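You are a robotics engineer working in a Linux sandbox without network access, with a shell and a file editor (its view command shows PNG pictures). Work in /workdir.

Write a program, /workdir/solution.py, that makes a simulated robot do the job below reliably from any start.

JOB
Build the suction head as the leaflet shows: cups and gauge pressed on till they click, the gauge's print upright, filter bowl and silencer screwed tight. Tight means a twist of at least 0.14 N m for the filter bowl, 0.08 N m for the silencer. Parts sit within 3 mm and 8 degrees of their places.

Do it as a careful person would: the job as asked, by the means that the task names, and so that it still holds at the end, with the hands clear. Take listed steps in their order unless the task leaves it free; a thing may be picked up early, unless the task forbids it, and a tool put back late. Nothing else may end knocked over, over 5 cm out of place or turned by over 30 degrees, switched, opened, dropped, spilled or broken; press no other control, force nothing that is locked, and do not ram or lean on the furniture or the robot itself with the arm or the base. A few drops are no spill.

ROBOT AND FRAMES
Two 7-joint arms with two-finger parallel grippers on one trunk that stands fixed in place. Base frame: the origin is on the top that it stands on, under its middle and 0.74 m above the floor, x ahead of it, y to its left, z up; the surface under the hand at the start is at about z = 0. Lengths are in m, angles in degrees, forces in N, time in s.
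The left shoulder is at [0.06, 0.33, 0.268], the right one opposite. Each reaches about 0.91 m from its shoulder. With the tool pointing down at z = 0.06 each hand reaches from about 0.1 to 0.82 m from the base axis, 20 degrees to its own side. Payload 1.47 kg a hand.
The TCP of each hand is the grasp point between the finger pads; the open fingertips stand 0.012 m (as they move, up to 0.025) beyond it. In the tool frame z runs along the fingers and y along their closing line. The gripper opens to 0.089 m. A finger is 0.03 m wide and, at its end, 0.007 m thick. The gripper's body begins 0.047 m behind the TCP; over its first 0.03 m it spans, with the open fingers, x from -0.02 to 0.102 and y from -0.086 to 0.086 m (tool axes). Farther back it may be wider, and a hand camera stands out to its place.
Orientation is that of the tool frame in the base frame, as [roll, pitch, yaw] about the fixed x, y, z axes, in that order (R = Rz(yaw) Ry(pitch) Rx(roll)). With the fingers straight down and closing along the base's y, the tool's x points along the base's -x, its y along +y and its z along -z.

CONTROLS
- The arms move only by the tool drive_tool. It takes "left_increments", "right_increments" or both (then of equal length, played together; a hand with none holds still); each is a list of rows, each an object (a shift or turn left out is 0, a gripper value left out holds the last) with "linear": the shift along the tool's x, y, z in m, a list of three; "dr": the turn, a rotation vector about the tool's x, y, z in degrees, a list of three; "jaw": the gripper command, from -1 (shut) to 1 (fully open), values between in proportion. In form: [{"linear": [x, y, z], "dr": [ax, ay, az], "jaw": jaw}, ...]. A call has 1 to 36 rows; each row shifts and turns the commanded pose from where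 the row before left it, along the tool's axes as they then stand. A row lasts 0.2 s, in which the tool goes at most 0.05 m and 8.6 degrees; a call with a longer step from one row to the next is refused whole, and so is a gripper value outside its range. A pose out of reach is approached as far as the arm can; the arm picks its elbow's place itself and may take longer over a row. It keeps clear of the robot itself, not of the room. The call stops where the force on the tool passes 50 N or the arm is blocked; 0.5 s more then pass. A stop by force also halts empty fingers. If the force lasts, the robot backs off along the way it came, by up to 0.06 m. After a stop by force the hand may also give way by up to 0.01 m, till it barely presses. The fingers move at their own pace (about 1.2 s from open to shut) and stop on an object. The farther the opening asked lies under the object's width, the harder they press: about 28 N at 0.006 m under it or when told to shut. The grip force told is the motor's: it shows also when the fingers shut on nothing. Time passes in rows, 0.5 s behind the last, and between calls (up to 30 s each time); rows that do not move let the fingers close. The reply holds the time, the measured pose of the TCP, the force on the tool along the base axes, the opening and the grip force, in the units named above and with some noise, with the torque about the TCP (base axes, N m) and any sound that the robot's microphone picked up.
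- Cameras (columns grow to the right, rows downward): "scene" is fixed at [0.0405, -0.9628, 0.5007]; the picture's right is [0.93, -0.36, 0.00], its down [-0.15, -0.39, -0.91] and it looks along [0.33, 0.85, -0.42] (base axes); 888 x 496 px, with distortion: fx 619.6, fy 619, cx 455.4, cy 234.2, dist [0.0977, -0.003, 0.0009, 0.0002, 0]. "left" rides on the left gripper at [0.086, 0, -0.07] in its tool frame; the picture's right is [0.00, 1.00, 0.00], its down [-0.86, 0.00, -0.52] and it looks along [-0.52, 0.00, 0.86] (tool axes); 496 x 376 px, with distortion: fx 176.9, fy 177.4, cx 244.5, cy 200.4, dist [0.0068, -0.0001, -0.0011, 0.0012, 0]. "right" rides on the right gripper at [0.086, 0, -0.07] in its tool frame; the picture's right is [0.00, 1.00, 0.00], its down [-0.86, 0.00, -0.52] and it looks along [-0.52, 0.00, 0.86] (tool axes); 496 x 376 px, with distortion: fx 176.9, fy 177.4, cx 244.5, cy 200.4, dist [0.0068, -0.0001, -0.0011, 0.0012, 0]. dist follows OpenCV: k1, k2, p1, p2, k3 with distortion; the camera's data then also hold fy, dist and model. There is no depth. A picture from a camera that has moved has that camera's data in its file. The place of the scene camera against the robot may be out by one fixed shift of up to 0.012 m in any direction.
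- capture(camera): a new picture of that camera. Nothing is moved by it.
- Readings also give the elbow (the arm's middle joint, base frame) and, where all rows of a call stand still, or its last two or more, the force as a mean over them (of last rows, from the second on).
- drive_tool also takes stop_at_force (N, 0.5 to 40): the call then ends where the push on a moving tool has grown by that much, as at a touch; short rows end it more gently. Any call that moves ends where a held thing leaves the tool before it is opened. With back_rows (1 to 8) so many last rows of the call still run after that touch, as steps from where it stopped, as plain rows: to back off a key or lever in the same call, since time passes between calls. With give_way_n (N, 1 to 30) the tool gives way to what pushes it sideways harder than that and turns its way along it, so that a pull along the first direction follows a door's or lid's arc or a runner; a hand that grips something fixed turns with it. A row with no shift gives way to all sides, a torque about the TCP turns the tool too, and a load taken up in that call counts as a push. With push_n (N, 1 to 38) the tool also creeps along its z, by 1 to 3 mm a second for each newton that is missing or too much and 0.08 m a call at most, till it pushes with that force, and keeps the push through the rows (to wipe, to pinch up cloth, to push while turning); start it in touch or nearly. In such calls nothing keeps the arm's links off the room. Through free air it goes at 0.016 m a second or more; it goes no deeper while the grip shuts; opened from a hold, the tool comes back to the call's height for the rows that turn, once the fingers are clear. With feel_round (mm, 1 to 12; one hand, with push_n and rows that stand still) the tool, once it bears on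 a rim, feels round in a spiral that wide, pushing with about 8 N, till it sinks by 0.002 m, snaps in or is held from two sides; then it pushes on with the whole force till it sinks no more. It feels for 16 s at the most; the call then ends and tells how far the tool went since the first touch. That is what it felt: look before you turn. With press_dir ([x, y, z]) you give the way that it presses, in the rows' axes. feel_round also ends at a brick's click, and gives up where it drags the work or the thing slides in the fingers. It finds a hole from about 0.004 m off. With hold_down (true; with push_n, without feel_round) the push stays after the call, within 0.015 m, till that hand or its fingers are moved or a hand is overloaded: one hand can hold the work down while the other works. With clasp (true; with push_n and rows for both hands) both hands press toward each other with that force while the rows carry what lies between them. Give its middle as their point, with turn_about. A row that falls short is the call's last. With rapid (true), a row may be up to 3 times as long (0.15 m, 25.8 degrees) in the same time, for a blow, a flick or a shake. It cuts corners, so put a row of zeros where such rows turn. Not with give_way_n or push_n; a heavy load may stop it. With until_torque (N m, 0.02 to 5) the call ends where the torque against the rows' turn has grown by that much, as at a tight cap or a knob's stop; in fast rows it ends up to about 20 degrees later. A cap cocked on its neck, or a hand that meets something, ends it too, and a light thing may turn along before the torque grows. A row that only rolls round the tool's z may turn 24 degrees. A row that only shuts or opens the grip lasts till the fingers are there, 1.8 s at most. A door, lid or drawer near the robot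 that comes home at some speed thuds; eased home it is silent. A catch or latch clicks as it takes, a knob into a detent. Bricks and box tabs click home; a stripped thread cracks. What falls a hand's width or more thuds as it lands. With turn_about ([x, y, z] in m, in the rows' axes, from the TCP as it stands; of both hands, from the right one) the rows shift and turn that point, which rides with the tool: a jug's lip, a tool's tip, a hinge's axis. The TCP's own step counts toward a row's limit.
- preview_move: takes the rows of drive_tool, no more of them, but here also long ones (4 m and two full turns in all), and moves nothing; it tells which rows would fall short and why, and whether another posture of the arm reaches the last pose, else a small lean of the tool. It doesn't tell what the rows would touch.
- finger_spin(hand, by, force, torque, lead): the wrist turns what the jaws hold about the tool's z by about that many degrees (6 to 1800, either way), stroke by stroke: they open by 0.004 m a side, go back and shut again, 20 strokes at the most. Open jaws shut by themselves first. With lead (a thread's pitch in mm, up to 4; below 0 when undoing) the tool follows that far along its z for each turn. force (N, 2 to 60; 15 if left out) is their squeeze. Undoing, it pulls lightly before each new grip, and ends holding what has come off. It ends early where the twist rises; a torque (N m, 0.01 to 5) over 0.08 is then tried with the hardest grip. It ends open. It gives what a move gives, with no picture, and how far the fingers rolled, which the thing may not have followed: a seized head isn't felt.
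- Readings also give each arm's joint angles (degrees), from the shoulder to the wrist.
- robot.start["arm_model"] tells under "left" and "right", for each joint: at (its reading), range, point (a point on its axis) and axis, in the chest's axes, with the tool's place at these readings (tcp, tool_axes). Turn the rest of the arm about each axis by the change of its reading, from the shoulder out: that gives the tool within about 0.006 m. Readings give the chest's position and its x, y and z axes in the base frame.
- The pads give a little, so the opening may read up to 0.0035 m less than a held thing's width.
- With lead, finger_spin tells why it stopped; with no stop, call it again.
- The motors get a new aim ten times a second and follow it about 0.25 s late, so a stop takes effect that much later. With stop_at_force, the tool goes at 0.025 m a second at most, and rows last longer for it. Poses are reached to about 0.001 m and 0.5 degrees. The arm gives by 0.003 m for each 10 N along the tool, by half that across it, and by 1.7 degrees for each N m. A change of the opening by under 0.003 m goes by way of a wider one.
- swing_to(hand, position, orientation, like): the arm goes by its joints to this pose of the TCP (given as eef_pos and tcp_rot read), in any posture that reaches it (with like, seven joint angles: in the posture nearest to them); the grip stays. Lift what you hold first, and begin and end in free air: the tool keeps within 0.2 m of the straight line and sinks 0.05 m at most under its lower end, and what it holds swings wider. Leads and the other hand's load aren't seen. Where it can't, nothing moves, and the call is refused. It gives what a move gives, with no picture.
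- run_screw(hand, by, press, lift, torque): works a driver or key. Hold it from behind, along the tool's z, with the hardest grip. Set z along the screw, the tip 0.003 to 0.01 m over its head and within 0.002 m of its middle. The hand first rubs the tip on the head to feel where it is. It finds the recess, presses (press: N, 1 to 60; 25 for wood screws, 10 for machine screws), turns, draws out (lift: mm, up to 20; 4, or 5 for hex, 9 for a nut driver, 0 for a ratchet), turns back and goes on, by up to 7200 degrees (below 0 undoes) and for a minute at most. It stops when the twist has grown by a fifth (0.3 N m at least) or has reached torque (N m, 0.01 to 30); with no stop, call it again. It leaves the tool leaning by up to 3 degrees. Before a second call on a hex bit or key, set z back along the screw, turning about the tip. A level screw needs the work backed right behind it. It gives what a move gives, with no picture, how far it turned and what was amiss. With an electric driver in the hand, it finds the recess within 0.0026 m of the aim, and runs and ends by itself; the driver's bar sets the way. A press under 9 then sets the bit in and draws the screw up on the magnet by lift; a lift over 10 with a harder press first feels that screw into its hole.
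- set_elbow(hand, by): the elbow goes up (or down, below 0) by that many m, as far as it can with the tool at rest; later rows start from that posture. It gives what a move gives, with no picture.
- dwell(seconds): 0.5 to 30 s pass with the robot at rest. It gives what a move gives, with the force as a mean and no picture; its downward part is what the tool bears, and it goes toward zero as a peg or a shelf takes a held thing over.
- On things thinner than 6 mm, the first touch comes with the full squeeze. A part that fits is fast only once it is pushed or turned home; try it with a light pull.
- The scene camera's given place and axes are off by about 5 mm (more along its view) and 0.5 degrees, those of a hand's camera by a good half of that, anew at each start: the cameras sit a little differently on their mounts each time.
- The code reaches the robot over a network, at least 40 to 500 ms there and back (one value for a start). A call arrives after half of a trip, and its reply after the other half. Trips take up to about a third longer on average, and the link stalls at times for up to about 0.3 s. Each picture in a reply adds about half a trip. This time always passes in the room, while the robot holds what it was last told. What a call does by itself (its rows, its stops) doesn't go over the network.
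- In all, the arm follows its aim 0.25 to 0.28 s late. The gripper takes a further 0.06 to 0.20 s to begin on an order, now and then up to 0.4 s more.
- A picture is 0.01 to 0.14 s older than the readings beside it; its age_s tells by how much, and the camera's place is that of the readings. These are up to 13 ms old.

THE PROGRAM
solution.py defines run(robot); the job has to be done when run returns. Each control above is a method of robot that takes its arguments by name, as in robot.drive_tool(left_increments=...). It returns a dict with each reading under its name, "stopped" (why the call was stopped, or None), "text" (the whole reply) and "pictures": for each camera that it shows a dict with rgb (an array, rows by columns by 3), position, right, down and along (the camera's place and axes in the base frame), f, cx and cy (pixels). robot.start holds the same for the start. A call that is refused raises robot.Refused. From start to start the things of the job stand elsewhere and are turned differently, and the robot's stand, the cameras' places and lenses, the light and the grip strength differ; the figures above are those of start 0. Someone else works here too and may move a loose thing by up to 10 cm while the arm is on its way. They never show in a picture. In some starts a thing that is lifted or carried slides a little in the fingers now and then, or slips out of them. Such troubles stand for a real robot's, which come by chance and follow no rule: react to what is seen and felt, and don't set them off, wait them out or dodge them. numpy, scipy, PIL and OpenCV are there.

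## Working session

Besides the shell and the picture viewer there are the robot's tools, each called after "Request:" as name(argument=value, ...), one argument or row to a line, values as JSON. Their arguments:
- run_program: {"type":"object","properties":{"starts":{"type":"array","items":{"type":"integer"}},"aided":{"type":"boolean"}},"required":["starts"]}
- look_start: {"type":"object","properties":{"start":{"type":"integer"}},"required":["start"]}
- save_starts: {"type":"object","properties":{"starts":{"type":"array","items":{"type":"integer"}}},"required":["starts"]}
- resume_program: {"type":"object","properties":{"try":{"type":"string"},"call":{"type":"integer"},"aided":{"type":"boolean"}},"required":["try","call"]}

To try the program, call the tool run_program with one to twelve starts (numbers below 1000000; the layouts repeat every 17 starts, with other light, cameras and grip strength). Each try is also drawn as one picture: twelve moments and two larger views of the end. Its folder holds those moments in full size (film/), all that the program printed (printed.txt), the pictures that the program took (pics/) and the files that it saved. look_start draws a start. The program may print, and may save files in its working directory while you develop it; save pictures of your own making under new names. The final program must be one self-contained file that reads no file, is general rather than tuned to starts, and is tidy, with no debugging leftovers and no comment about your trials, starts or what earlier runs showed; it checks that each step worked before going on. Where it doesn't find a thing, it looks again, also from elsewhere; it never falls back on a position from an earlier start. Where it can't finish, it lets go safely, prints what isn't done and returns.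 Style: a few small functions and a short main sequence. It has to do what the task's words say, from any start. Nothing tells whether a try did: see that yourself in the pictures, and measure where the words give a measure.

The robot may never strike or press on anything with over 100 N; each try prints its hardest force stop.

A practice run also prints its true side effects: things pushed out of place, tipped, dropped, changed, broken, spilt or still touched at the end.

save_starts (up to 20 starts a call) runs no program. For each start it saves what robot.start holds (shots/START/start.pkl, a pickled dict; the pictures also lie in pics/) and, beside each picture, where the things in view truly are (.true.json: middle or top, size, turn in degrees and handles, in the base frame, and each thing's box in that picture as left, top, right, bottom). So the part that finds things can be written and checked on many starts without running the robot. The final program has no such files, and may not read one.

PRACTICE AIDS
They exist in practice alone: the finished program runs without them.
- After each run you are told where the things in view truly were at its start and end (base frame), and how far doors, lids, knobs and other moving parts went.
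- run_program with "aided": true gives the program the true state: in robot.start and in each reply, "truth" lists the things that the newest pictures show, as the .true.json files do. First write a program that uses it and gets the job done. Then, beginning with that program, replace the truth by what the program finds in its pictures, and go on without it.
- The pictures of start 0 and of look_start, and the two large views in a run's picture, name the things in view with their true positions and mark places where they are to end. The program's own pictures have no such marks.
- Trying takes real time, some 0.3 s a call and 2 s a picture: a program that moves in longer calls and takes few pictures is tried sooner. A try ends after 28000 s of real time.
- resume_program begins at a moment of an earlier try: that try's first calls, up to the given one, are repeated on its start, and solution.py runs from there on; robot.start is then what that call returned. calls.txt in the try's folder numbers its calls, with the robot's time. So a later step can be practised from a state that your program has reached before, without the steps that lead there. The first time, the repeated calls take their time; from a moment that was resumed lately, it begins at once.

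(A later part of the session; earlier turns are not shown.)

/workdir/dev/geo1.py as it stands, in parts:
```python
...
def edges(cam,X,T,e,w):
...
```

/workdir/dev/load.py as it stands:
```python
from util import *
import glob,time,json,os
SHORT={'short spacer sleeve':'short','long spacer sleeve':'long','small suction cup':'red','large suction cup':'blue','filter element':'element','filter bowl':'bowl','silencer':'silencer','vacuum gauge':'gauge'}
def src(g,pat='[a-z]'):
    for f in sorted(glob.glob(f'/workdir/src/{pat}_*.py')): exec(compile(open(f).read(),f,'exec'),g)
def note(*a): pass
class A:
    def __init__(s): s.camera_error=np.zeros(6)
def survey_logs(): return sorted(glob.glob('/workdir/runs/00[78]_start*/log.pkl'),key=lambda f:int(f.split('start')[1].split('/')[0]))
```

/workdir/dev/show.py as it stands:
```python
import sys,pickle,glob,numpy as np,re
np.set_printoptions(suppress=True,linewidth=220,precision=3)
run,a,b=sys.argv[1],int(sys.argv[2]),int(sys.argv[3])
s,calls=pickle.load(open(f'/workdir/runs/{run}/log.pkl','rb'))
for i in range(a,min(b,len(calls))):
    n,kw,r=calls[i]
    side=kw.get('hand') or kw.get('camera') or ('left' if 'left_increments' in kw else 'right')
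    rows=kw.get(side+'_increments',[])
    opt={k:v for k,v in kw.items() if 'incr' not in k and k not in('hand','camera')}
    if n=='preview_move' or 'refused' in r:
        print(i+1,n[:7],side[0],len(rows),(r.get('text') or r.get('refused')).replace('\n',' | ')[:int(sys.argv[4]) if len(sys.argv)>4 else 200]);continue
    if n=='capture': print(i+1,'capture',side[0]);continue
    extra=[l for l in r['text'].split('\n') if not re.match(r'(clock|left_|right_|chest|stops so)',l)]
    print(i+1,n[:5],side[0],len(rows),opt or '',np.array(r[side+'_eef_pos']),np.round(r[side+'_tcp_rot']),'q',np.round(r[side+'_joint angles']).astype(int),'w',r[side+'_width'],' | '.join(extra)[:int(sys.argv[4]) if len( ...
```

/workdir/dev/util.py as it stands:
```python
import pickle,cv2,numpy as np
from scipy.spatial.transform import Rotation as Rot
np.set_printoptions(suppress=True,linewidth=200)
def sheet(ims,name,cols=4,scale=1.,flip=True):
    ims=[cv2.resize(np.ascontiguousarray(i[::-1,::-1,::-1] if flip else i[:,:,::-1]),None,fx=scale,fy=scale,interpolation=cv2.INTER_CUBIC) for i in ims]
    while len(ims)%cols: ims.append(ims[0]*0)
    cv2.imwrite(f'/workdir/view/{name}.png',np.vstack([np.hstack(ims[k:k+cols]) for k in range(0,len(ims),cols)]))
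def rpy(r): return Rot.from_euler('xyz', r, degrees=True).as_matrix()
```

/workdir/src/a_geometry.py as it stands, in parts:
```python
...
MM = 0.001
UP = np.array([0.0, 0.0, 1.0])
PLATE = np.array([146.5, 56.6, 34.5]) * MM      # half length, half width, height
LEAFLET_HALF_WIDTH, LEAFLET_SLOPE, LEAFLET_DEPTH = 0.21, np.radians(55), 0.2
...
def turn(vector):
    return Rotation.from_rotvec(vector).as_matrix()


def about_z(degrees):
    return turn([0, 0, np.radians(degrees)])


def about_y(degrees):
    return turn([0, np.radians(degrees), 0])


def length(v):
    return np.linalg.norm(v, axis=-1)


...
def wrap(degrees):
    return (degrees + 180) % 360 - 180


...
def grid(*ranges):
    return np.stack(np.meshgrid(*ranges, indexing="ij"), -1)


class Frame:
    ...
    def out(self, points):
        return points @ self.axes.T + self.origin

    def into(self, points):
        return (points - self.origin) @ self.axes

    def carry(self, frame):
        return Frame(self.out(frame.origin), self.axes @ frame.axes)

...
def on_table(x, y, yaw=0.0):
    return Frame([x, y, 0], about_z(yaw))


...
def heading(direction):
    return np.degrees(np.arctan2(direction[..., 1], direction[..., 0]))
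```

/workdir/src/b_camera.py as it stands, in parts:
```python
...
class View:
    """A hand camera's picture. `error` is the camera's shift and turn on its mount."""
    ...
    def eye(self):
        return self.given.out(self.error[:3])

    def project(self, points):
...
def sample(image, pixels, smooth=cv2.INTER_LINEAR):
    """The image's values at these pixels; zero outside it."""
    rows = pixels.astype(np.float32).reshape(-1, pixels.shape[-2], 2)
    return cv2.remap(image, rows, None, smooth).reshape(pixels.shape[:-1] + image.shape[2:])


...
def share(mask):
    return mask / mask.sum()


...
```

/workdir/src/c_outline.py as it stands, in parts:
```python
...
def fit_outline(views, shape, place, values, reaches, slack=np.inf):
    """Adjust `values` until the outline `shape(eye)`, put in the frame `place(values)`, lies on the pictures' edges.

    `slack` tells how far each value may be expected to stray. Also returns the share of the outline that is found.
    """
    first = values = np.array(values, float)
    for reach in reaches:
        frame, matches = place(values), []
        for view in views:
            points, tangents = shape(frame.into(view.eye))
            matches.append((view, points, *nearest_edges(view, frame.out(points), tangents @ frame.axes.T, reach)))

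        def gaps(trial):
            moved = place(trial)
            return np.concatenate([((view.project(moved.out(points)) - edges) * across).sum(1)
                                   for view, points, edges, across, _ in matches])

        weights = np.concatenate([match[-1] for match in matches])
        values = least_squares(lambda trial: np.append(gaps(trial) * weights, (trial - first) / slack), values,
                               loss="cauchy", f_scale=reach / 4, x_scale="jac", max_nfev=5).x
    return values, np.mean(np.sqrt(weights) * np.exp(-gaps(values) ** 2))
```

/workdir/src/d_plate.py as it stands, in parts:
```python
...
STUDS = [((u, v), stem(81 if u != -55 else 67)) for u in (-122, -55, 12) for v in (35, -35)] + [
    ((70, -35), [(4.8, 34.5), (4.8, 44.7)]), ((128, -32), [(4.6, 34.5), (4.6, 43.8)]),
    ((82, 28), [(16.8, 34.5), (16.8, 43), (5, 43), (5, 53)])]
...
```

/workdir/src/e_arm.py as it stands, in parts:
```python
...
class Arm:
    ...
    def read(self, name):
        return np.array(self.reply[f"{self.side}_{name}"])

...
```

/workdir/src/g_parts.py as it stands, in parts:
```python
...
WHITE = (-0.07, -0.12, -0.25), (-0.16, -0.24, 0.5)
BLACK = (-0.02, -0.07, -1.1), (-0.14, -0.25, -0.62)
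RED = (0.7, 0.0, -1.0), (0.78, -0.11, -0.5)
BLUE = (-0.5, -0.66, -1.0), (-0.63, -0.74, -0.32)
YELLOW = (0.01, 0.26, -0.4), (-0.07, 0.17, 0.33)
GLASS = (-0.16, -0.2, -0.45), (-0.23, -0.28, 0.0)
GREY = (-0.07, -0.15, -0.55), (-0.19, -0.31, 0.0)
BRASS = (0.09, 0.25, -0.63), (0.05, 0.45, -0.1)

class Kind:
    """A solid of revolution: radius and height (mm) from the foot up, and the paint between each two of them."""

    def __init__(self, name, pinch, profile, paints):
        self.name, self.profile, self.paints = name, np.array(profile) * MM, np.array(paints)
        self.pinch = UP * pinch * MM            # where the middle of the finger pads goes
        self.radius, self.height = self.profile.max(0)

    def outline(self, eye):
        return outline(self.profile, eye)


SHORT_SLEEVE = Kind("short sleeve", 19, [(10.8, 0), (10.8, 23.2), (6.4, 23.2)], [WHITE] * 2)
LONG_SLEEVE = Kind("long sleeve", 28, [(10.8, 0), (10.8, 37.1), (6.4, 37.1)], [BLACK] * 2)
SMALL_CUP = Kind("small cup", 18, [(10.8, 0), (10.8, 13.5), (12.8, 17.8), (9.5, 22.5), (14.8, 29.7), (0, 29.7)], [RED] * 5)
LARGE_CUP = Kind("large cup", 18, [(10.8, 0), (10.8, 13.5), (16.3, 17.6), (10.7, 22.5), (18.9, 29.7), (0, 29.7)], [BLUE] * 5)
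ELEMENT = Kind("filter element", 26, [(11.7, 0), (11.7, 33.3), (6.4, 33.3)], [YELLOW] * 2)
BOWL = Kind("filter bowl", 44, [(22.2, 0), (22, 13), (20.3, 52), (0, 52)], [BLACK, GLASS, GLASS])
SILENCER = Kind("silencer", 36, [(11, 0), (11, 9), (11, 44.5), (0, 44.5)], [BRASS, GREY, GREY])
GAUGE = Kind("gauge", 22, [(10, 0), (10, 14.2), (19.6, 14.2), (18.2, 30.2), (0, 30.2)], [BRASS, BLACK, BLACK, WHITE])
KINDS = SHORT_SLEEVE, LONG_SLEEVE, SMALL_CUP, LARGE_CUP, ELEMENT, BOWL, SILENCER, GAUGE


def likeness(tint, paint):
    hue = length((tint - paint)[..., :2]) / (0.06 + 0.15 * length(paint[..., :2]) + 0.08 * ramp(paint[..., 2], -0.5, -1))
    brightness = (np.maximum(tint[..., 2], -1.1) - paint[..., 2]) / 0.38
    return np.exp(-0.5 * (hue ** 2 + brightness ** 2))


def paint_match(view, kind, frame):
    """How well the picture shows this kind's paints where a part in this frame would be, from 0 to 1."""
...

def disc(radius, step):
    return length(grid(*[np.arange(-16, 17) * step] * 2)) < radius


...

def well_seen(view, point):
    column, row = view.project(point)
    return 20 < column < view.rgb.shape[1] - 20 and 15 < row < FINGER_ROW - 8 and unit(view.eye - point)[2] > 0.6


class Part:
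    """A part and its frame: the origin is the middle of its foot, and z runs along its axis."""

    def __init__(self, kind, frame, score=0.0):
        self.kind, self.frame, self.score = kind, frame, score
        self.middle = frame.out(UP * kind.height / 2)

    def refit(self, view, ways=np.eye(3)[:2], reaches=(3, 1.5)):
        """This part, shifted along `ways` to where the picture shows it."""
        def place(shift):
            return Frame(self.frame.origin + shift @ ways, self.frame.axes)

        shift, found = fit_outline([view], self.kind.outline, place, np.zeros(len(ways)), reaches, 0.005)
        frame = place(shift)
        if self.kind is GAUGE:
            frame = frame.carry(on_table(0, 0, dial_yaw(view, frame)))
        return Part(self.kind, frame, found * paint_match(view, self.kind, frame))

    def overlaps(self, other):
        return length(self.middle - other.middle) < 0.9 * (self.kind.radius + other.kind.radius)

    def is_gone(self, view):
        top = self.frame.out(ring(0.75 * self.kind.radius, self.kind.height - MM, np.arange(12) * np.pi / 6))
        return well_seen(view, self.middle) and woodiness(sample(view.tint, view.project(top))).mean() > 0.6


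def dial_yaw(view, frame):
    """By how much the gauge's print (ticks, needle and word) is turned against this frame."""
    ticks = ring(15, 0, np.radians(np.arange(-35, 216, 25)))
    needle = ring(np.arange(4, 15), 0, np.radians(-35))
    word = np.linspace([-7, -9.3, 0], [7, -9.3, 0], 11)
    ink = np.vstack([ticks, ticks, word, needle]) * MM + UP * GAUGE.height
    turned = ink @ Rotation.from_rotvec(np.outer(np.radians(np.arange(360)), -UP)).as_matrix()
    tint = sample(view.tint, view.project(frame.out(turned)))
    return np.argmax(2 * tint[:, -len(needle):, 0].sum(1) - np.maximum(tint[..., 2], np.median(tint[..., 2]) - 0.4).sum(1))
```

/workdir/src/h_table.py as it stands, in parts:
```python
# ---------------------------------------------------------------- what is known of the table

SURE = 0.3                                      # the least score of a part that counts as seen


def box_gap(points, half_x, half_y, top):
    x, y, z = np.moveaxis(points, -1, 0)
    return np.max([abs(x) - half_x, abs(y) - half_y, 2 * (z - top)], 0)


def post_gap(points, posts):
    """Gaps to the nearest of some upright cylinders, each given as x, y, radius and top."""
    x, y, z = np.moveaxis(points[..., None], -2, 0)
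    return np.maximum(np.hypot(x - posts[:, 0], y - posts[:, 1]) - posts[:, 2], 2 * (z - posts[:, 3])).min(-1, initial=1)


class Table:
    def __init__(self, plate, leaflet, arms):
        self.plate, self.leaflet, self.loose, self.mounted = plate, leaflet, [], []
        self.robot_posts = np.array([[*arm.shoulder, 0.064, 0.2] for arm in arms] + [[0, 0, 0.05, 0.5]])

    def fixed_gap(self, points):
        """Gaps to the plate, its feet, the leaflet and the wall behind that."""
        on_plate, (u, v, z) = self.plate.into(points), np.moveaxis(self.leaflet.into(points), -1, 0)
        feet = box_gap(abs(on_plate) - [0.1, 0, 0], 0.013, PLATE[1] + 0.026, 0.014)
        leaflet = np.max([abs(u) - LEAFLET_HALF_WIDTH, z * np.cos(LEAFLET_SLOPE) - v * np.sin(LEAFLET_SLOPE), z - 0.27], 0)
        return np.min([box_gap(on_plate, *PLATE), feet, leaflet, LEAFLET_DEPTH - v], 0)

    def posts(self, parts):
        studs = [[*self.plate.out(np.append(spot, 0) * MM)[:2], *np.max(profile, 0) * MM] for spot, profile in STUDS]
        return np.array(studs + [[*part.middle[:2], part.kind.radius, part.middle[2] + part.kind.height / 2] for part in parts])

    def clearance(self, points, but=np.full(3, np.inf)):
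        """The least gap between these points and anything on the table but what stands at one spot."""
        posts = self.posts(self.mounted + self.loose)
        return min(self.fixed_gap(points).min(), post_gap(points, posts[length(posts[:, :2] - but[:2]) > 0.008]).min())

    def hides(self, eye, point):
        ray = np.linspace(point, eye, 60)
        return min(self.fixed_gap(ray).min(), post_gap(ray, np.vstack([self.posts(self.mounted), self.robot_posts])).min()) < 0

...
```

```bash
cd /workdir; for x in "1 79" "10 160" "3 76" "10 202" "7 112" "1 201"; do set -- $x; echo "== $x"; grep -B2 "^$2 .*TROUBLE" runs/010_start$1/notes.txt | cut -c1-200 | head -3; python dev/show.py 010_start$1 $(($2-2)) $2 330 | sed 's/[a-z]* joints allow[^|]*//' | cut -c1-330; python - <<E
import pickle,numpy as np
s,calls=pickle.load(open('/workdir/runs/010_start$1/log.pkl','rb'))
for i in range($2-6,$2+2):
    n,kw,r=calls[i]
    if n=='drive_tool':
        side='left' if 'left_increments' in kw else 'right'
        p=np.array(r[side+'_eef_pos'])
        print(i+1,[(t['name'][:6],t['centre'],t['tilt']) for t in r['truth'] if np.hypot(*(np.array(t['centre'])-p)[:2])<0.06],end='; ')
print()
E
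done
```

```text
== 1 79
76 117s close large cup [477.79, -131.4, 0.0] score 0.675 shift [-0.124, -0.529, 0.0]
79 122s grasp [0.478, -0.131, 0.03, 130.477, 0.0] off [-0.992, -0.401, -0.6] width 0.0 20.3
79 122s TROUBLE the fingers didn't get the part
78 drive r 1 {'stop_at_force': 8} [ 0.477 -0.132  0.029] [-180.    0.  -49.] q [ 52  20 -26 130  17  32  62] w 0.0499 
79 drive r 1  [ 0.477 -0.132  0.029] [-180.    0.  -49.] q [ 52  20 -26 130  17  32  62] w 0.0 
74 [('large ', [0.477, -0.131, 0.015], 0)]; 75 [('large ', [0.477, -0.131, 0.015], 0)]; 77 []; 78 []; 79 []; 80 []; 81 []; 
== 10 160
157 242s close filter bowl [396.75, 140.83, 0.0] score 0.413 shift [1.02, 0.32, 0.0]
160 247s grasp [0.397, 0.141, 0.056, 75.558, 0.0] off [-0.749, -0.127, -0.1] width 0.0 21.4
160 247s TROUBLE the fingers didn't get the part
159 drive l 1 {'stop_at_force': 8} [0.396 0.141 0.056] [-180.   -0. -105.] q [125 -30 -98 143 -47  42 -42] w 0.0561 
160 drive l 1  [0.396 0.141 0.056] [-180.   -0. -105.] q [125 -30 -98 143 -47  42 -42] w 0.0 
155 [('filter', [0.396, 0.14, 0.026], 0)]; 156 [('filter', [0.396, 0.14, 0.026], 0)]; 158 [('filter', [0.395, 0.181, 0.027], 1)]; 159 []; 160 []; 161 []; 162 []; 
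== 3 76
73 128s close large cup [344.96, -273.45, 0.0] score 0.716 shift [-0.307, 0.047, 0.0]
76 133s grasp [0.345, -0.273, 0.03, 71.204, 0.0] off [-0.057, 0.351, -0.0] width 0.0 14.6
76 133s TROUBLE the fingers didn't get the part
75 drive r 1 {'stop_at_force': 8} [ 0.345 -0.273  0.03 ] [-180.    0. -109.] q [ 37  -8 -29 165 -10  22 127] w 0.0494 
76 drive r 1  [ 0.345 -0.273  0.03 ] [-180.    0. -109.] q [ 37  -8 -29 165 -10  22 127] w 0.0 
71 [('large ', [0.346, -0.273, 0.015], 0)]; 72 [('large ', [0.346, -0.273, 0.015], 0)]; 74 [('large ', [0.353, -0.275, 0.015], 0)]; 75 []; 76 []; 77 []; 78 []; 
== 10 202
196 293s dropped long sleeve [0.252, 0.109, 0.123, 40.299, 2.677]
200 297s close short sleeve [235.32, 23.46, 0.0] score 0.726 shift [0.202, 0.494, 0.0]
202 301s TROUBLE the fingers met something
201 drive l 1  [0.236 0.024 0.067] [ 180.    0. -150.] q [135 -16 -78 151 -27  36 -70] w 0.0331 
202 drive l 1 {'stop_at_force': 8} [0.236 0.022 0.043] [-180.    0. -150.] q [152 -10 -95 152 -22  28 -74] w 0.0331 | stopped in row 1 (left hand): the force on the tool changed by as much as was asked; the commanded pose now lies on the row's line, as far along as the tool got
198 [('long s', [0.256, -0.011, 0.01], 90), ('short ', [0.235, 0.023, 0.012], 0)]; 199 [('long s', [0.256, -0.011, 0.01], 90), ('short ', [0.235, 0.023, 0.012], 0)]; 201 [('long s', [0.256, -0.011, 0.01], 90), ('short ', [0.235, 0.023, 0.012], 0)]; 202 [('long s', [0.265, -0.011, 0.01], 90), ('short ', [0.235, 0.023, 0.012], 0)]; 203 [('long s', [0.265, -0.012, 0.01], 90), ('short ', [0.235, 0.023, 0.012], 0)]; 204 [('long s', [0.265, -0.012, 0.01], 90), ('short ', [0.235, 0.023, 0.012], 0)]; 
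== 7 112
105 140s dropped gauge [0.38, -0.59, 0.143, 200.901, -16.906]
109 144s close large cup [468.08, -527.69, 0.0] score 0.622 shift [0.25, -0.12, 0.0]
112 147s TROUBLE the fingers met something
111 drive r 1  [ 0.467 -0.528  0.064] [180.   0.  34.] q [-51  14  25 132 -10  36 -52] w 0.0497 
112 drive r 1 {'stop_at_force': 8} [ 0.469 -0.528  0.044] [-180.   -0.   34.] q [-50  17  24 132 -12  34 -52] w 0.0497 | stopped in row 1 (right hand): the force on the tool changed by as much as was asked; the commanded pose now lies on the row's line, as far along as the tool got
107 [('large ', [0.468, -0.528, 0.015], 0), ('silenc', [0.463, -0.502, 0.011], 90)]; 108 [('large ', [0.468, -0.528, 0.015], 0), ('silenc', [0.463, -0.502, 0.011], 90)]; 110 [('large ', [0.468, -0.528, 0.015], 0), ('silenc', [0.463, -0.502, 0.011], 90)]; 111 [('large ', [0.468, -0.528, 0.015], 0), ('silenc', [0.463, -0.502, 0.011], 90)]; 112 [('large ', [0.468, -0.528, 0.015], 0), ('silenc', [0.463, -0.501, 0.011], 90)]; 113 [('large ', [0.468, -0.528, 0.015], 0), ('silenc', [0.463, -0.5, 0.011], 90)]; 114 [('large ', [0.468, -0.528, 0.015], 0), ('silenc', [0.463, -0.501, 0.011], 90)]; 
== 1 201
197 274s dropped long sleeve [0.321, 0.472, 0.156, 268.6, 12.662]
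201 280s close long sleeve [520.61, 3.94, 0.0] score 0.024 shift [-1.31, -0.62, 0.0]
201 280s TROUBLE the part isn't where it was
200 drive l 1  [0.519 0.002 0.116] [180.   0.  69.] q [ 51  26 -18 103  10  52  98] w 0.0336 
201 capture l
196 []; 199 [('long s', [0.54, 0.001, 0.01], 90), ('silenc', [0.498, 0.027, 0.011], 90)]; 200 [('long s', [0.54, 0.001, 0.01], 90), ('silenc', [0.498, 0.027, 0.011], 90)]; 202 [('long s', [0.54, 0.001, 0.01], 90), ('silenc', [0.498, 0.027, 0.011], 90)]; 203 [('long s', [0.54, 0.001, 0.01], 90), ('silenc', [0.498, 0.027, 0.011], 90)]; 
```

```bash
cd /workdir/dev; cat > f1.py <<'E'
from load import *
src(globals(),'[a-h]')
D=pickle.load(open('fallen.pkl','rb'))
ims=[];cnt={}
for k,d in D.items():
    views=[View(p,d['err'][int(c=='right')]) for c,p in d['pics']]
    for t in d['truth']:
        if t['tilt']<3: continue
        key=(t['name'],t['tilt']//100)
        cnt[key]=cnt.get(key,0)+1
        if cnt[key]>2: continue
        c=np.array(t['centre']); vs=sorted([v for v in views if well_seen(v,c)],key=lambda v:length(v.eye-c))
        for v in vs[:2]:
            x,y=v.project(c).astype(int); im=np.pad(v.rgb.astype(np.uint8),((40,40),(40,40),(0,0)))[y+10:y+70,x+10:x+70]
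            ims.append((key,im))
ims.sort(key=lambda x:x[0])
sheet([i for _,i in ims],'fallen',cols=9,scale=2.6,flip=False)
E
python f1.py
```

```text
(no output)
```

View /workdir/view/fallen.png

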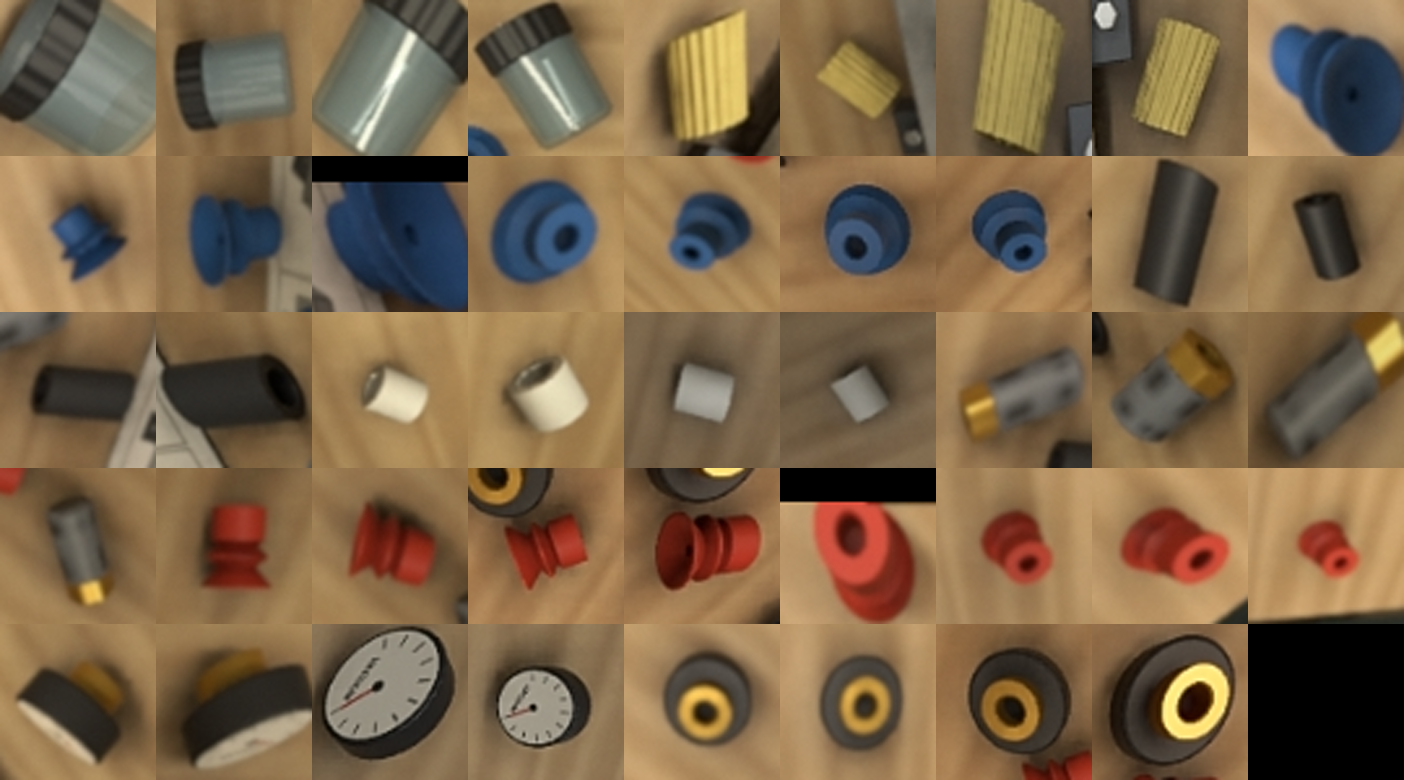

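```bash
cd /workdir; cp -r src src_v1; python - <<'E'
import re
p='/workdir/src/g_parts.py'
s=open(p).read()
a=s.index('class Kind:'); b=s.index('def likeness')
s=s[:a]+'''class Kind:
    """A solid of revolution: radius and height (mm) from the foot up, and the paint between each two of them.

    `pinch` is the height at which it is gripped, `tilts` are those at which it can rest when it has fallen.
    """

    def __init__(self, name, pinch, tilts, profile, paints):
        self.name, self.pinch, self.tilts = name, UP * pinch * MM, tilts
        self.profile, self.paints = np.array(profile) * MM, np.array(paints)
        self.radius, self.height = self.profile.max(0)

    def outline(self, eye):
        return outline(self.profile, eye)


SHORT_SLEEVE = Kind("short sleeve", 19, [90], [(6.4, 0), (10.8, 0), (10.8, 23.2), (6.4, 23.2)], [WHITE] * 3)
LONG_SLEEVE = Kind("long sleeve", 28, [90], [(6.4, 0), (10.8, 0), (10.8, 37.1), (6.4, 37.1)], [BLACK] * 3)
SMALL_CUP = Kind("small cup", 18, [80, 180],
                 [(4.3, 0), (10.8, 0), (10.8, 13.5), (12.8, 17.8), (9.5, 22.5), (14.8, 29.7), (0, 29.7)], [RED] * 6)
LARGE_CUP = Kind("large cup", 18, [71, 180],
                 [(4.3, 0), (10.8, 0), (10.8, 13.5), (16.3, 17.6), (10.7, 22.5), (18.9, 29.7), (0, 29.7)], [BLUE] * 6)
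ELEMENT = Kind("filter element", 26, [90], [(6.4, 0), (11.7, 0), (11.7, 33.3), (6.4, 33.3)], [YELLOW] * 3)
BOWL = Kind("filter bowl", 44, [90, 180], [(17.5, 0), (22.2, 0), (22, 13), (20.3, 52), (0, 52)], [BLACK, BLACK, GLASS, GLASS])
SILENCER = Kind("silencer", 36, [90, 180], [(5.3, 0), (11, 0), (11, 9), (11, 44.5), (0, 44.5)], [BRASS, BRASS, GREY, GREY])
GAUGE = Kind("gauge", 22, [55, 90, 180],
             [(5.4, 0), (10, 0), (10, 14.2), (19.6, 14.2), (18.2, 30.2), (0, 30.2)], [BRASS, BRASS, BLACK, BLACK, WHITE])


'''+s[b:]
a=s.index('def disc('); b=s.index('def well_seen')
s=s[:a]+'''def blobs(view, paints, height, core, halo, hole=0.0):
    """Places at this height where the picture shows these paints within the radius `core`, but not beyond `halo`."""
    step = 0.002
    spots = grid(*[np.arange(-0.3, 0.3, step)] * 2, [0])[:, :, 0] + [*view.eye[:2], height]
    like = np.max([likeness(view.tint, paint) for paint in np.unique(paints, axis=0)], 0).astype(np.float32)
    radius = length(grid(*[np.arange(-21, 22) * step] * 2))
    template = share((radius >= hole) & (radius < core)) - share(abs(radius - halo - 0.005) < 0.003)
    score = cv2.filter2D(sample(like, view.project(spots)), -1, template)
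    return spots[(score > 0.15) & (score == cv2.dilate(score, np.ones((9, 9))))]


'''+s[b:]
a=s.index('class Part:'); b=s.index('    def overlaps')
s=s[:a]+'''# How far a fit may shift a part along x, y and z (m) and turn it about them (radians).
STANDING = np.array([0.005, 0.005, 0, 0, 0, 0])
LYING = np.array([0.005, 0.005, 0, 0, 0.05, 0.3])
HELD = np.array([0.004, 0.001, 0.004, 0, 0.1, 0])


class Part:
    """A part and its frame: the origin is the middle of its foot, and z runs along its axis."""

    def __init__(self, kind, frame, score=0.0):
        self.kind, self.frame, self.score = kind, frame, score
        self.middle, self.axis = frame.out(UP * kind.height / 2), frame.axes[:, 2]
        self.lying = abs(self.axis[2]) < 0.9
        radii, heights = kind.profile.T
        ends = frame.origin[2] + heights * self.axis[2] + np.outer([-1, 1], radii) * length(self.axis[:2])
        self.bottom, self.top = ends.min(), ends.max()

    def refit(self, view, reaches=(3, 1.5), slack=None, axes=None):
        """This part, moved to where the picture shows it; unless told otherwise, it stays on what it rests on."""
        if slack is None:
            slack, axes = LYING if self.lying else STANDING, about_z(heading(self.axis))

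        def place(values):
            shift, spin = (values @ np.eye(6)[slack > 0]).reshape(2, 3) @ axes.T
            return Frame(self.middle + shift, turn(spin)).carry(Frame(self.frame.origin - self.middle, self.frame.axes))

        values, found = fit_outline([view], self.kind.outline, place, 0 * slack[slack > 0], reaches, slack[slack > 0])
        frame = place(values)
        if self.kind is GAUGE:
            frame = frame.carry(on_table(0, 0, dial_yaw(view, frame)))
        return Part(self.kind, frame, found * paint_match(view, self.kind, frame))

'''+s[b:]
s=s.replace('''def dial_yaw(''','''def resting(kind, eye, spot, level, yaw, tilt):
    """A part that rests at this level and whose middle the eye sees in the direction of the spot."""
    part = Part(kind, Frame(np.zeros(3), about_z(yaw) @ about_y(tilt)))
    middle = eye + (spot - eye) * (level + part.middle[2] - part.bottom - eye[2]) / (spot - eye)[2]
    return Part(kind, Frame(middle - part.middle, part.frame.axes))


def dial_yaw(''')
open(p,'w').write(s)

open('/workdir/src/h_table.py','w').write('''# ---------------------------------------------------------------- what is known of the table

SURE = 0.3                                      # the least score of a part that counts as seen


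def box_gap(points, half_x, half_y, top):
    x, y, z = np.moveaxis(points, -1, 0)
    return np.max([abs(x) - half_x, abs(y) - half_y, 2 * (z - top)], 0)


def post_gap(points, posts):
    """Gaps to the nearest of some upright cylinders, each given as x, y, radius and top."""
    x, y, z = np.moveaxis(points[..., None], -2, 0)
    return np.maximum(np.hypot(x - posts[:, 0], y - posts[:, 1]) - posts[:, 2], 2 * (z - posts[:, 3])).min(-1)


class Table:
    def __init__(self, plate, leaflet, arms):
        self.plate, self.leaflet, self.loose, self.mounted = plate, leaflet, [], []
        self.robot_posts = [[*arm.shoulder, 0.064, 0.3] for arm in arms] + [[0, 0, 0.05, 0.5]]
        self.wanted = [step.kind for step in STEPS]
        self.upset = set()                      # the kinds of which a part may have fallen

    def gaps(self, points, parts):
        """Gaps to the plate with its feet and studs, the leaflet, the wall behind that, the robot and these parts."""
        on_plate, (u, v, z) = self.plate.into(points), np.moveaxis(self.leaflet.into(points), -1, 0)
        feet = box_gap(abs(on_plate) - [0.1, 0, 0], 0.013, PLATE[1] + 0.026, 0.014)
        leaflet = np.max([abs(u) - LEAFLET_HALF_WIDTH, z * np.cos(LEAFLET_SLOPE) - v * np.sin(LEAFLET_SLOPE), z - 0.27], 0)
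        studs = [[*self.plate.out(np.append(spot, 0) * MM)[:2], *np.max(profile, 0) * MM] for spot, profile in STUDS]
        posts = [[*(part.middle + part.axis * part.kind.height * along)[:2], part.kind.radius, part.top]
                 for part in parts for along in ((-0.3, 0, 0.3) if part.lying else (0,))]
        return np.min([box_gap(on_plate, *PLATE), feet, leaflet, LEAFLET_DEPTH - v,
                       post_gap(points, np.array(studs + posts + self.robot_posts))], 0)

    def clearance(self, points, but=None):
        return self.gaps(points, [part for part in self.mounted + self.loose if part is not but]).min()

    def may_show(self, view, part):
        """Whether there is room for this part, and the picture would show it."""
        supported = part.bottom < 0.01 or box_gap(self.plate.into(part.middle), *PLATE[:2], 1) < 0
        room = self.gaps(part.middle * [1, 1, 0] + UP * (part.bottom + 0.008), self.mounted) > 0.008
        return (supported and room and well_seen(view, part.middle)
                and self.gaps(np.linspace(part.middle + UP * 0.008, view.eye, 60), self.mounted).min() > 0)

    def standing_parts(self, view, kind):
        (rim, _), (hole, _) = kind.profile[-2:]
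        for top in blobs(view, kind.paints[-1, 1:], kind.height, rim - MM, kind.radius, hole):
            if self.may_show(view, part := Part(kind, on_table(*top[:2]))):
                yield part.refit(view)

    def fallen_parts(self, view, kind):
        """At each patch of this kind's paints, the resting pose that fits best."""
        paints = np.vstack([kind.paints[:, 1], kind.paints.mean(1)])
        turns = [(yaw, tilt) for tilt in [0, *kind.tilts] for yaw in range(0, 360, 30 if tilt % 180 else 360)]
        for spot in blobs(view, paints, kind.radius, kind.radius, np.hypot(kind.radius, kind.height / 2)):
            guesses = [resting(kind, view.eye, spot, level, *turned) for level in (0, PLATE[2]) for turned in turns]
            guesses = [part for part in guesses if self.may_show(view, part) and paint_match(view, kind, part.frame) > SURE]
            for part in sorted([part.refit(view, (5, 2.5)) for part in guesses], key=lambda part: part.score)[-2:]:
                yield part.refit(view)

    def notice(self, view):
        """Bring the list of loose parts up to date with a picture."""
        self.loose = [part for part in self.loose if not part.is_gone(view)]
        seen = [part for kind in set(self.wanted) for part in self.standing_parts(view, kind)]
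        seen += [part for kind in self.upset for part in self.fallen_parts(view, kind)]
        for part in sorted(seen, key=lambda part: part.score):
            rivals = [other for other in self.loose if other.overlaps(part)]
            if part.score > SURE and all(part.score > other.score for other in rivals):
                self.loose = [other for other in self.loose if other not in rivals] + [part]


''')
E
cd dev; cat > f2.py <<'E'
from load import *
import sys
src(globals(),'[a-h]')
KINDS=SHORT_SLEEVE, LONG_SLEEVE, SMALL_CUP, LARGE_CUP, ELEMENT, BOWL, SILENCER, GAUGE
KN=dict(zip(SHORT,KINDS))
class S:
    def __init__(s,k): s.kind=k
STEPS=[S(k) for k in KINDS]
class AA:
    def __init__(s,y): s.shoulder=np.array([.06,y])
D=pickle.load(open('fallen.pkl','rb'))
def work(k):
    d=D[k]
    views=[View(p,d['err'][int(c=='right')]) for c,p in d['pics']][::int(sys.argv[1])]
    T=Table(on_table(*d['plate']),on_table(*d['leaf']),[AA(.33),AA(-.33)]); T.upset=set(KINDS)
    t0=time.time(); out=[]
    for v in views: T.notice(v)
    out.append(f'start {k} {(time.time()-t0)/len(views):.1f} s/view')
    used=[]
    for t in d['truth']:
        c=np.array(t['centre']); m=[p for p in T.loose if p.kind is KN[t['name']] and length(p.middle-c)<.012]
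        if not m: out.append(f"  MISSED {SHORT[t['name']]} {c} {t['tilt']} views {sum(well_seen(v,c) for v in views)}"); continue
        p=m[0]; used.append(p); tilt=np.degrees(np.arccos(np.clip(p.axis[2],-1,1)))
        if t['tilt'] or tilt>1: out.append(f"  {SHORT[t['name']]:9s} tilt {t['tilt']:3d} got {tilt:4.0f} err {np.round((p.middle-c)*1000,1)} head {wrap(heading(p.axis)-t['yaw']):5.0f} score {p.score:.2f}")
    for p in T.loose:
        if p not in used: out.append(f"  FALSE {p.kind.name} {np.round(p.middle,3)} {np.round(p.axis,1)} {p.score:.2f}")
    return '\n'.join(out)
if __name__=='__main__':
    from multiprocessing import Pool
    cv2.setNumThreads(1)
    for o in Pool(2).map(work,list(D)): print(o)
E
OMP_NUM_THREADS=1 OPENBLAS_NUM_THREADS=1 timeout 560 python f2.py 3
```

```text
start 1 3.7 s/view
  long      tilt  90 got   71 err [ 0.6 -0.3  0.8] head   -99 score 0.61
  long      tilt  90 got   89 err [-0.8  0.3  0.8] head    60 score 0.68
  long      tilt  90 got   80 err [ 0.2 -1.9  0.8] head   -97 score 0.70
  long      tilt  90 got  100 err [1.2 0.3 0.8] head   -98 score 0.73
  element   tilt  90 got   89 err [-0.3 -0.7  0.7] head   -91 score 0.72
  blue      tilt  71 got   74 err [ 1.2 -1.1  0. ] head    72 score 0.50
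  MISSED blue [ 0.097 -0.087  0.015] 0 views 0
  MISSED blue [ 0.197 -0.44   0.015] 0 views 0
  red       tilt 180 got  180 err [-0.1 -1.1 -0.1] head  -143 score 0.44
  red       tilt 180 got  180 err [ 1.  -1.8 -0.1] head    18 score 0.63
  bowl      tilt  90 got   90 err [-0.3 -0.7  0.2] head   -90 score 0.68
  silencer  tilt  90 got   83 err [ 1.5 -0.7  0. ] head    90 score 0.48
  gauge     tilt 180 got  180 err [ 1.9 -0.1  0.1] head    90 score 0.46
  FALSE short sleeve [0.416 0.021 0.045] [-1.  -0.   0.1] 0.37
start 10 4.2 s/view
  long      tilt  90 got  108 err [-0.8  2.3  0.8] head  -103 score 0.58
  long      tilt  90 got  112 err [-1.7 -0.9  0.8] head   -86 score 0.70
  long      tilt  90 got   84 err [ 0.1 -0.5  0.8] head   -89 score 0.68
  blue      tilt  71 got   71 err [ 0.9 -0.3  0. ] head  -109 score 0.43
  blue      tilt 180 got  180 err [-0.1 -0.4 -0.1] head   -53 score 0.56
  red       tilt  80 got   87 err [-1.1  1.   0.2] head   -77 score 0.47
  silencer  tilt  90 got   94 err [-1.1 -0.7  0. ] head   -90 score 0.50
  gauge     tilt  55 got   54 err [-1.3 -1.5 -0.1] head   -88 score 0.49
  FALSE short sleeve [0.419 0.062 0.045] [-0.9 -0.   0.4] 0.41
  FALSE short sleeve [0.671 0.209 0.011] [ 0.6 -0.8 -0.3] 0.46
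  FALSE long sleeve [ 0.084 -0.725  0.011] [-1.  0.  0.] 0.33
  FALSE short sleeve [ 0.668 -0.301  0.011] [-0.2 -1.   0.1] 0.51
  FALSE short sleeve [ 0.42  -0.157  0.045] [-0.9 -0.   0.4] 0.31
start 3 4.2 s/view
  long      tilt  90 got   97 err [ 0.7 -0.1  0.8] head   -89 score 0.55
  long      tilt  90 got   88 err [ 0.3 -0.4  0.8] head    91 score 0.71
  MISSED short [0.112 0.165 0.01 ] 90 views 0
  long      tilt  90 got   91 err [0.1 0.2 0.8] head   -90 score 0.72
  long      tilt  90 got   90 err [ 0.9 -0.8  0.8] head   -89 score 0.75
  blue      tilt 180 got  180 err [-1.4 -0.2 -0.1] head    55 score 0.75
  blue      tilt 180 got  180 err [-0.5 -0.1 -0.1] head    98 score 0.66
  blue      tilt  72 got   71 err [-0.7 -0.8  1. ] head     1 score 0.53
  red       tilt  80 got   77 err [-0.5 -0.3  0.2] head    80 score 0.47
  MISSED bowl [0.119 0.05  0.022] 90 views 0
  silencer  tilt  90 got   92 err [-1.4  0.   0. ] head   -89 score 0.51
  gauge     tilt 180 got  180 err [-0.9 -0.8  0.1] head    28 score 0.39
  FALSE short sleeve [0.331 0.134 0.045] [ 0.2 -1.  -0. ] 0.31
  FALSE short sleeve [0.331 0.169 0.045] [-0.  1. -0.] 0.42
  FALSE short sleeve [0.415 0.165 0.045] [ 1.  0. -0.] 0.49
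  FALSE short sleeve [0.419 0.028 0.045] [-0.9 -0.4 -0. ] 0.33
  FALSE short sleeve [0.423 0.086 0.045] [ 1.   0.2 -0. ] 0.41
  FALSE short sleeve [ 0.413 -0.109  0.045] [0.  1.  0.2] 0.31
  FALSE long sleeve [ 0.127 -0.636  0.011] [ 0.   1.  -0.3] 0.30
  FALSE long sleeve [ 0.192 -0.636  0.011] [-0.   1.  -0.3] 0.32
  FALSE short sleeve [ 0.071 -0.678  0.011] [1. 0. 0.] 0.37
  FALSE long sleeve [ 0.054 -0.635  0.011] [ 0.   1.  -0.3] 0.48
start 7 3.1 s/view
  long      tilt  90 got   96 err [-1.3 -0.7  0.8] head    96 score 0.59
  long      tilt  90 got   89 err [0.9 0.3 0.8] head   -89 score 0.70
  MISSED short [0.548 0.218 0.01 ] 90 views 0
  long      tilt  90 got   89 err [-1.6  0.6  0.8] head   -90 score 0.66
  long      tilt  90 got   85 err [0.7 0.9 0.8] head   -90 score 0.72
  element   tilt  90 got  111 err [-1.8 -3.9  0.7] head   -97 score 0.51
  MISSED blue [ 0.182 -0.295  0.015] 0 views 0
  blue      tilt 180 got  180 err [-0.4 -0.7 -0.1] head    57 score 0.75
  blue      tilt  71 got   74 err [0.5 1.1 0. ] head     4 score 0.49
  red       tilt  80 got   81 err [ 0.7 -0.2  0.2] head   -80 score 0.58
  red       tilt  80 got   81 err [ 0.6 -0.1  0.2] head   100 score 0.48
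  MISSED silencer [ 0.463 -0.501  0.011] 90 views 2
  gauge     tilt  55 got   55 err [-0.1  0.5 -0.1] head   -90 score 0.67
  FALSE short sleeve [ 0.418 -0.112  0.045] [0.8 0.5 0.2] 0.31
  FALSE short sleeve [ 0.413 -0.045  0.045] [-1.  -0.  -0.2] 0.31
  FALSE short sleeve [ 0.413 -0.197  0.045] [-1.   0.  -0.2] 0.44
  FALSE silencer [ 0.474 -0.497  0.022] [0. 0. 1.] 0.39
  FALSE short sleeve [ 0.416 -0.025  0.045] [ 1.  0. -0.] 0.40
```

```bash
cd /workdir; sed -i 's/^LYING = .*/LYING = np.array([0.005, 0.005, 0, 0, 0, 0.3])/' src/g_parts.py; cd dev; cat > f3.py <<'E'
from load import *
import sys
src(globals(),'[a-h]')
KINDS=SHORT_SLEEVE, LONG_SLEEVE, SMALL_CUP, LARGE_CUP, ELEMENT, BOWL, SILENCER, GAUGE
KN=dict(zip(SHORT,KINDS))
class S:
    def __init__(s,k): s.kind=k
STEPS=[S(k) for k in KINDS]
class AA:
    def __init__(s,y): s.shoulder=np.array([.06,y])
D=pickle.load(open('fallen.pkl','rb'))
def crop(v,p):
    x,y=v.project(p.middle).astype(int); im=cv2.resize(np.pad(v.rgb.astype(np.uint8),((40,40),(40,40),(0,0)))[y+5:y+75,x+5:x+75],None,fx=2,fy=2,interpolation=cv2.INTER_CUBIC)
    for q in v.project(p.frame.out(p.kind.outline(p.frame.into(v.eye))[0])): cv2.circle(im,tuple(np.round((q-[x-35,y-35])*2+.5).astype(int)),0,(0,255,0),-1)
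    cv2.putText(im,f'{p.kind.name[:5]} {p.score:.2f}',(2,12),0,.45,(255,255,0)); return im
def work(k):
    d=D[k]
    views=[View(p,d['err'][int(c=='right')]) for c,p in d['pics']][::int(sys.argv[1])]
    T=Table(on_table(*d['plate']),on_table(*d['leaf']),[AA(.33),AA(-.33)])
    out=[]
    for v in views:
        ps=[p for kind in KINDS for p in T.fallen_parts(v,kind)]
        for p in ps:
            if p.score>.25 and all(p.score>=o.score for o in ps if o.overlaps(p)):
                t=min(d['truth'],key=lambda t:length(p.middle-t['centre'])); tilt=np.degrees(np.arccos(np.clip(p.axis[2],-1,1)))
                ok=length(p.middle-t['centre'])<.008 and KN[t['name']] is p.kind and abs(tilt-t['tilt'])<5
                out.append((ok,p.kind.name,t['tilt'],p.score,paint_match(v,p.kind,p.frame),length(v.eye-p.middle),crop(v,p)))
    return out
if __name__=='__main__':
    from multiprocessing import Pool
    cv2.setNumThreads(1)
    R=sum(Pool(2).map(work,list(D)),[])
    for kind in KINDS:
        f=lambda c:np.round(np.percentile([r[3] for r in R if r[1]==kind.name and c(r)] or [0],[0,25,50,75,100]),2)
        print(f'{kind.name:15s}','fallen',sum(r[0] and r[2]>0 for r in R if r[1]==kind.name),f(lambda r:r[0] and r[2]>0),'false',sum(not r[0] for r in R if r[1]==kind.name),f(lambda r:not r[0]))
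    F=sorted([r for r in R if not r[0]],key=lambda r:-r[3])[:40]
    sheet([r[-1] for r in F],'false',cols=10,flip=False)
E
OMP_NUM_THREADS=1 OPENBLAS_NUM_THREADS=1 timeout 560 python f3.py 2
```

```text
short sleeve    fallen 4 [0.54 0.56 0.58 0.65 0.79] false 44 [0.25 0.27 0.29 0.33 0.47]
long sleeve     fallen 53 [0.47 0.58 0.61 0.66 0.78] false 11 [0.25 0.27 0.28 0.3  0.34]
small cup       fallen 10 [0.34 0.41 0.46 0.53 0.58] false 3 [0.27 0.29 0.31 0.34 0.37]
large cup       fallen 18 [0.39 0.49 0.6  0.73 0.8 ] false 9 [0.25 0.29 0.32 0.38 0.42]
filter element  fallen 3 [0.33 0.37 0.42 0.58 0.74] false 0 [0. 0. 0. 0. 0.]
filter bowl     fallen 7 [0.3  0.53 0.53 0.61 0.67] false 2 [0.26 0.27 0.28 0.3  0.31]
silencer        fallen 9 [0.29 0.37 0.41 0.47 0.54] false 4 [0.26 0.26 0.28 0.29 0.29]
gauge           fallen 6 [0.43 0.49 0.5  0.6  0.67] false 4 [0.25 0.26 0.26 0.27 0.29]
```

View /workdir/view/false.png

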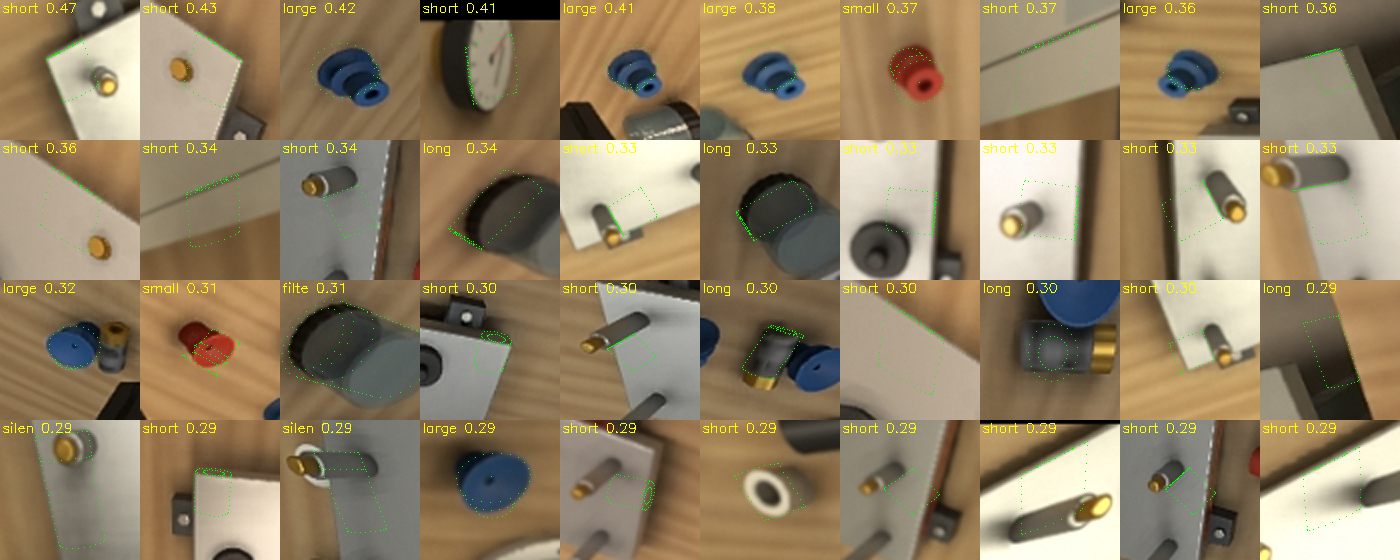

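```bash
cd /workdir; python - <<'E'
p='/workdir/src/c_outline.py'
s=open(p).read()
s=s.replace('''    return values, np.mean(np.sqrt(weights) * np.exp(-gaps(values) ** 2))
''','''    edges = np.vstack([match[2] for match in matches])
    sides = (heading(edges - (edges.min(0) + edges.max(0)) / 2) // 45 % 8).astype(int)
    found = np.bincount(sides, np.sqrt(weights) * np.exp(-gaps(values) ** 2), 8) / np.maximum(np.bincount(sides, None, 8), 1)
    return values, np.mean(np.sqrt(found)) ** 2
''')
open(p,'w').write(s)
p='/workdir/src/h_table.py'
s=open(p).read()
s=s.replace("part.refit(view, (5, 2.5))","part.refit(view, (8, 4, 2))")
open(p,'w').write(s)
p='/workdir/dev/f3.py'
s=open(p).read()
s=s.replace("        for p in ps:\n","""        for t in d['truth']:
            if t['tilt']>3 and T.may_show(v,Part(KN[t['name']],Frame(np.array(t['centre'])*[1,1,0]))):
                out.append((None,KN[t['name']].name,t['tilt'],0,0,0,0))
        for p in ps:
""")
s=s.replace("    for kind in KINDS:\n        f=","    N=[r for r in R if r[0] is None]; R=[r for r in R if r[0] is not None]\n    for kind in KINDS:\n        f=").replace("'fallen',sum(","'of',sum(r[1]==kind.name for r in N),'fallen',sum(")
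open(p,'w').write(s)
E
cd dev; time OMP_NUM_THREADS=1 OPENBLAS_NUM_THREADS=1 timeout 560 python f3.py 2
```

```text
short sleeve    of 4 fallen 4 [0.57 0.59 0.62 0.66 0.73] false 6 [0.26 0.28 0.3  0.33 0.48]
long sleeve     of 52 fallen 54 [0.41 0.65 0.68 0.71 0.79] false 11 [0.26 0.26 0.28 0.29 0.33]
small cup       of 13 fallen 12 [0.26 0.35 0.41 0.57 0.61] false 2 [0.27 0.27 0.27 0.27 0.28]
large cup       of 20 fallen 20 [0.41 0.53 0.65 0.73 0.8 ] false 3 [0.26 0.26 0.27 0.29 0.31]
filter element  of 5 fallen 2 [0.57 0.61 0.65 0.7  0.74] false 0 [0. 0. 0. 0. 0.]
filter bowl     of 8 fallen 7 [0.25 0.53 0.57 0.62 0.66] false 0 [0. 0. 0. 0. 0.]
silencer        of 14 fallen 9 [0.34 0.4  0.51 0.54 0.59] false 3 [0.27 0.28 0.29 0.32 0.35]
gauge           of 10 fallen 7 [0.43 0.49 0.55 0.59 0.7 ] false 0 [0. 0. 0. 0. 0.]
real	2m14.152s
user	4m2.728s
sys	0m0.271s
```

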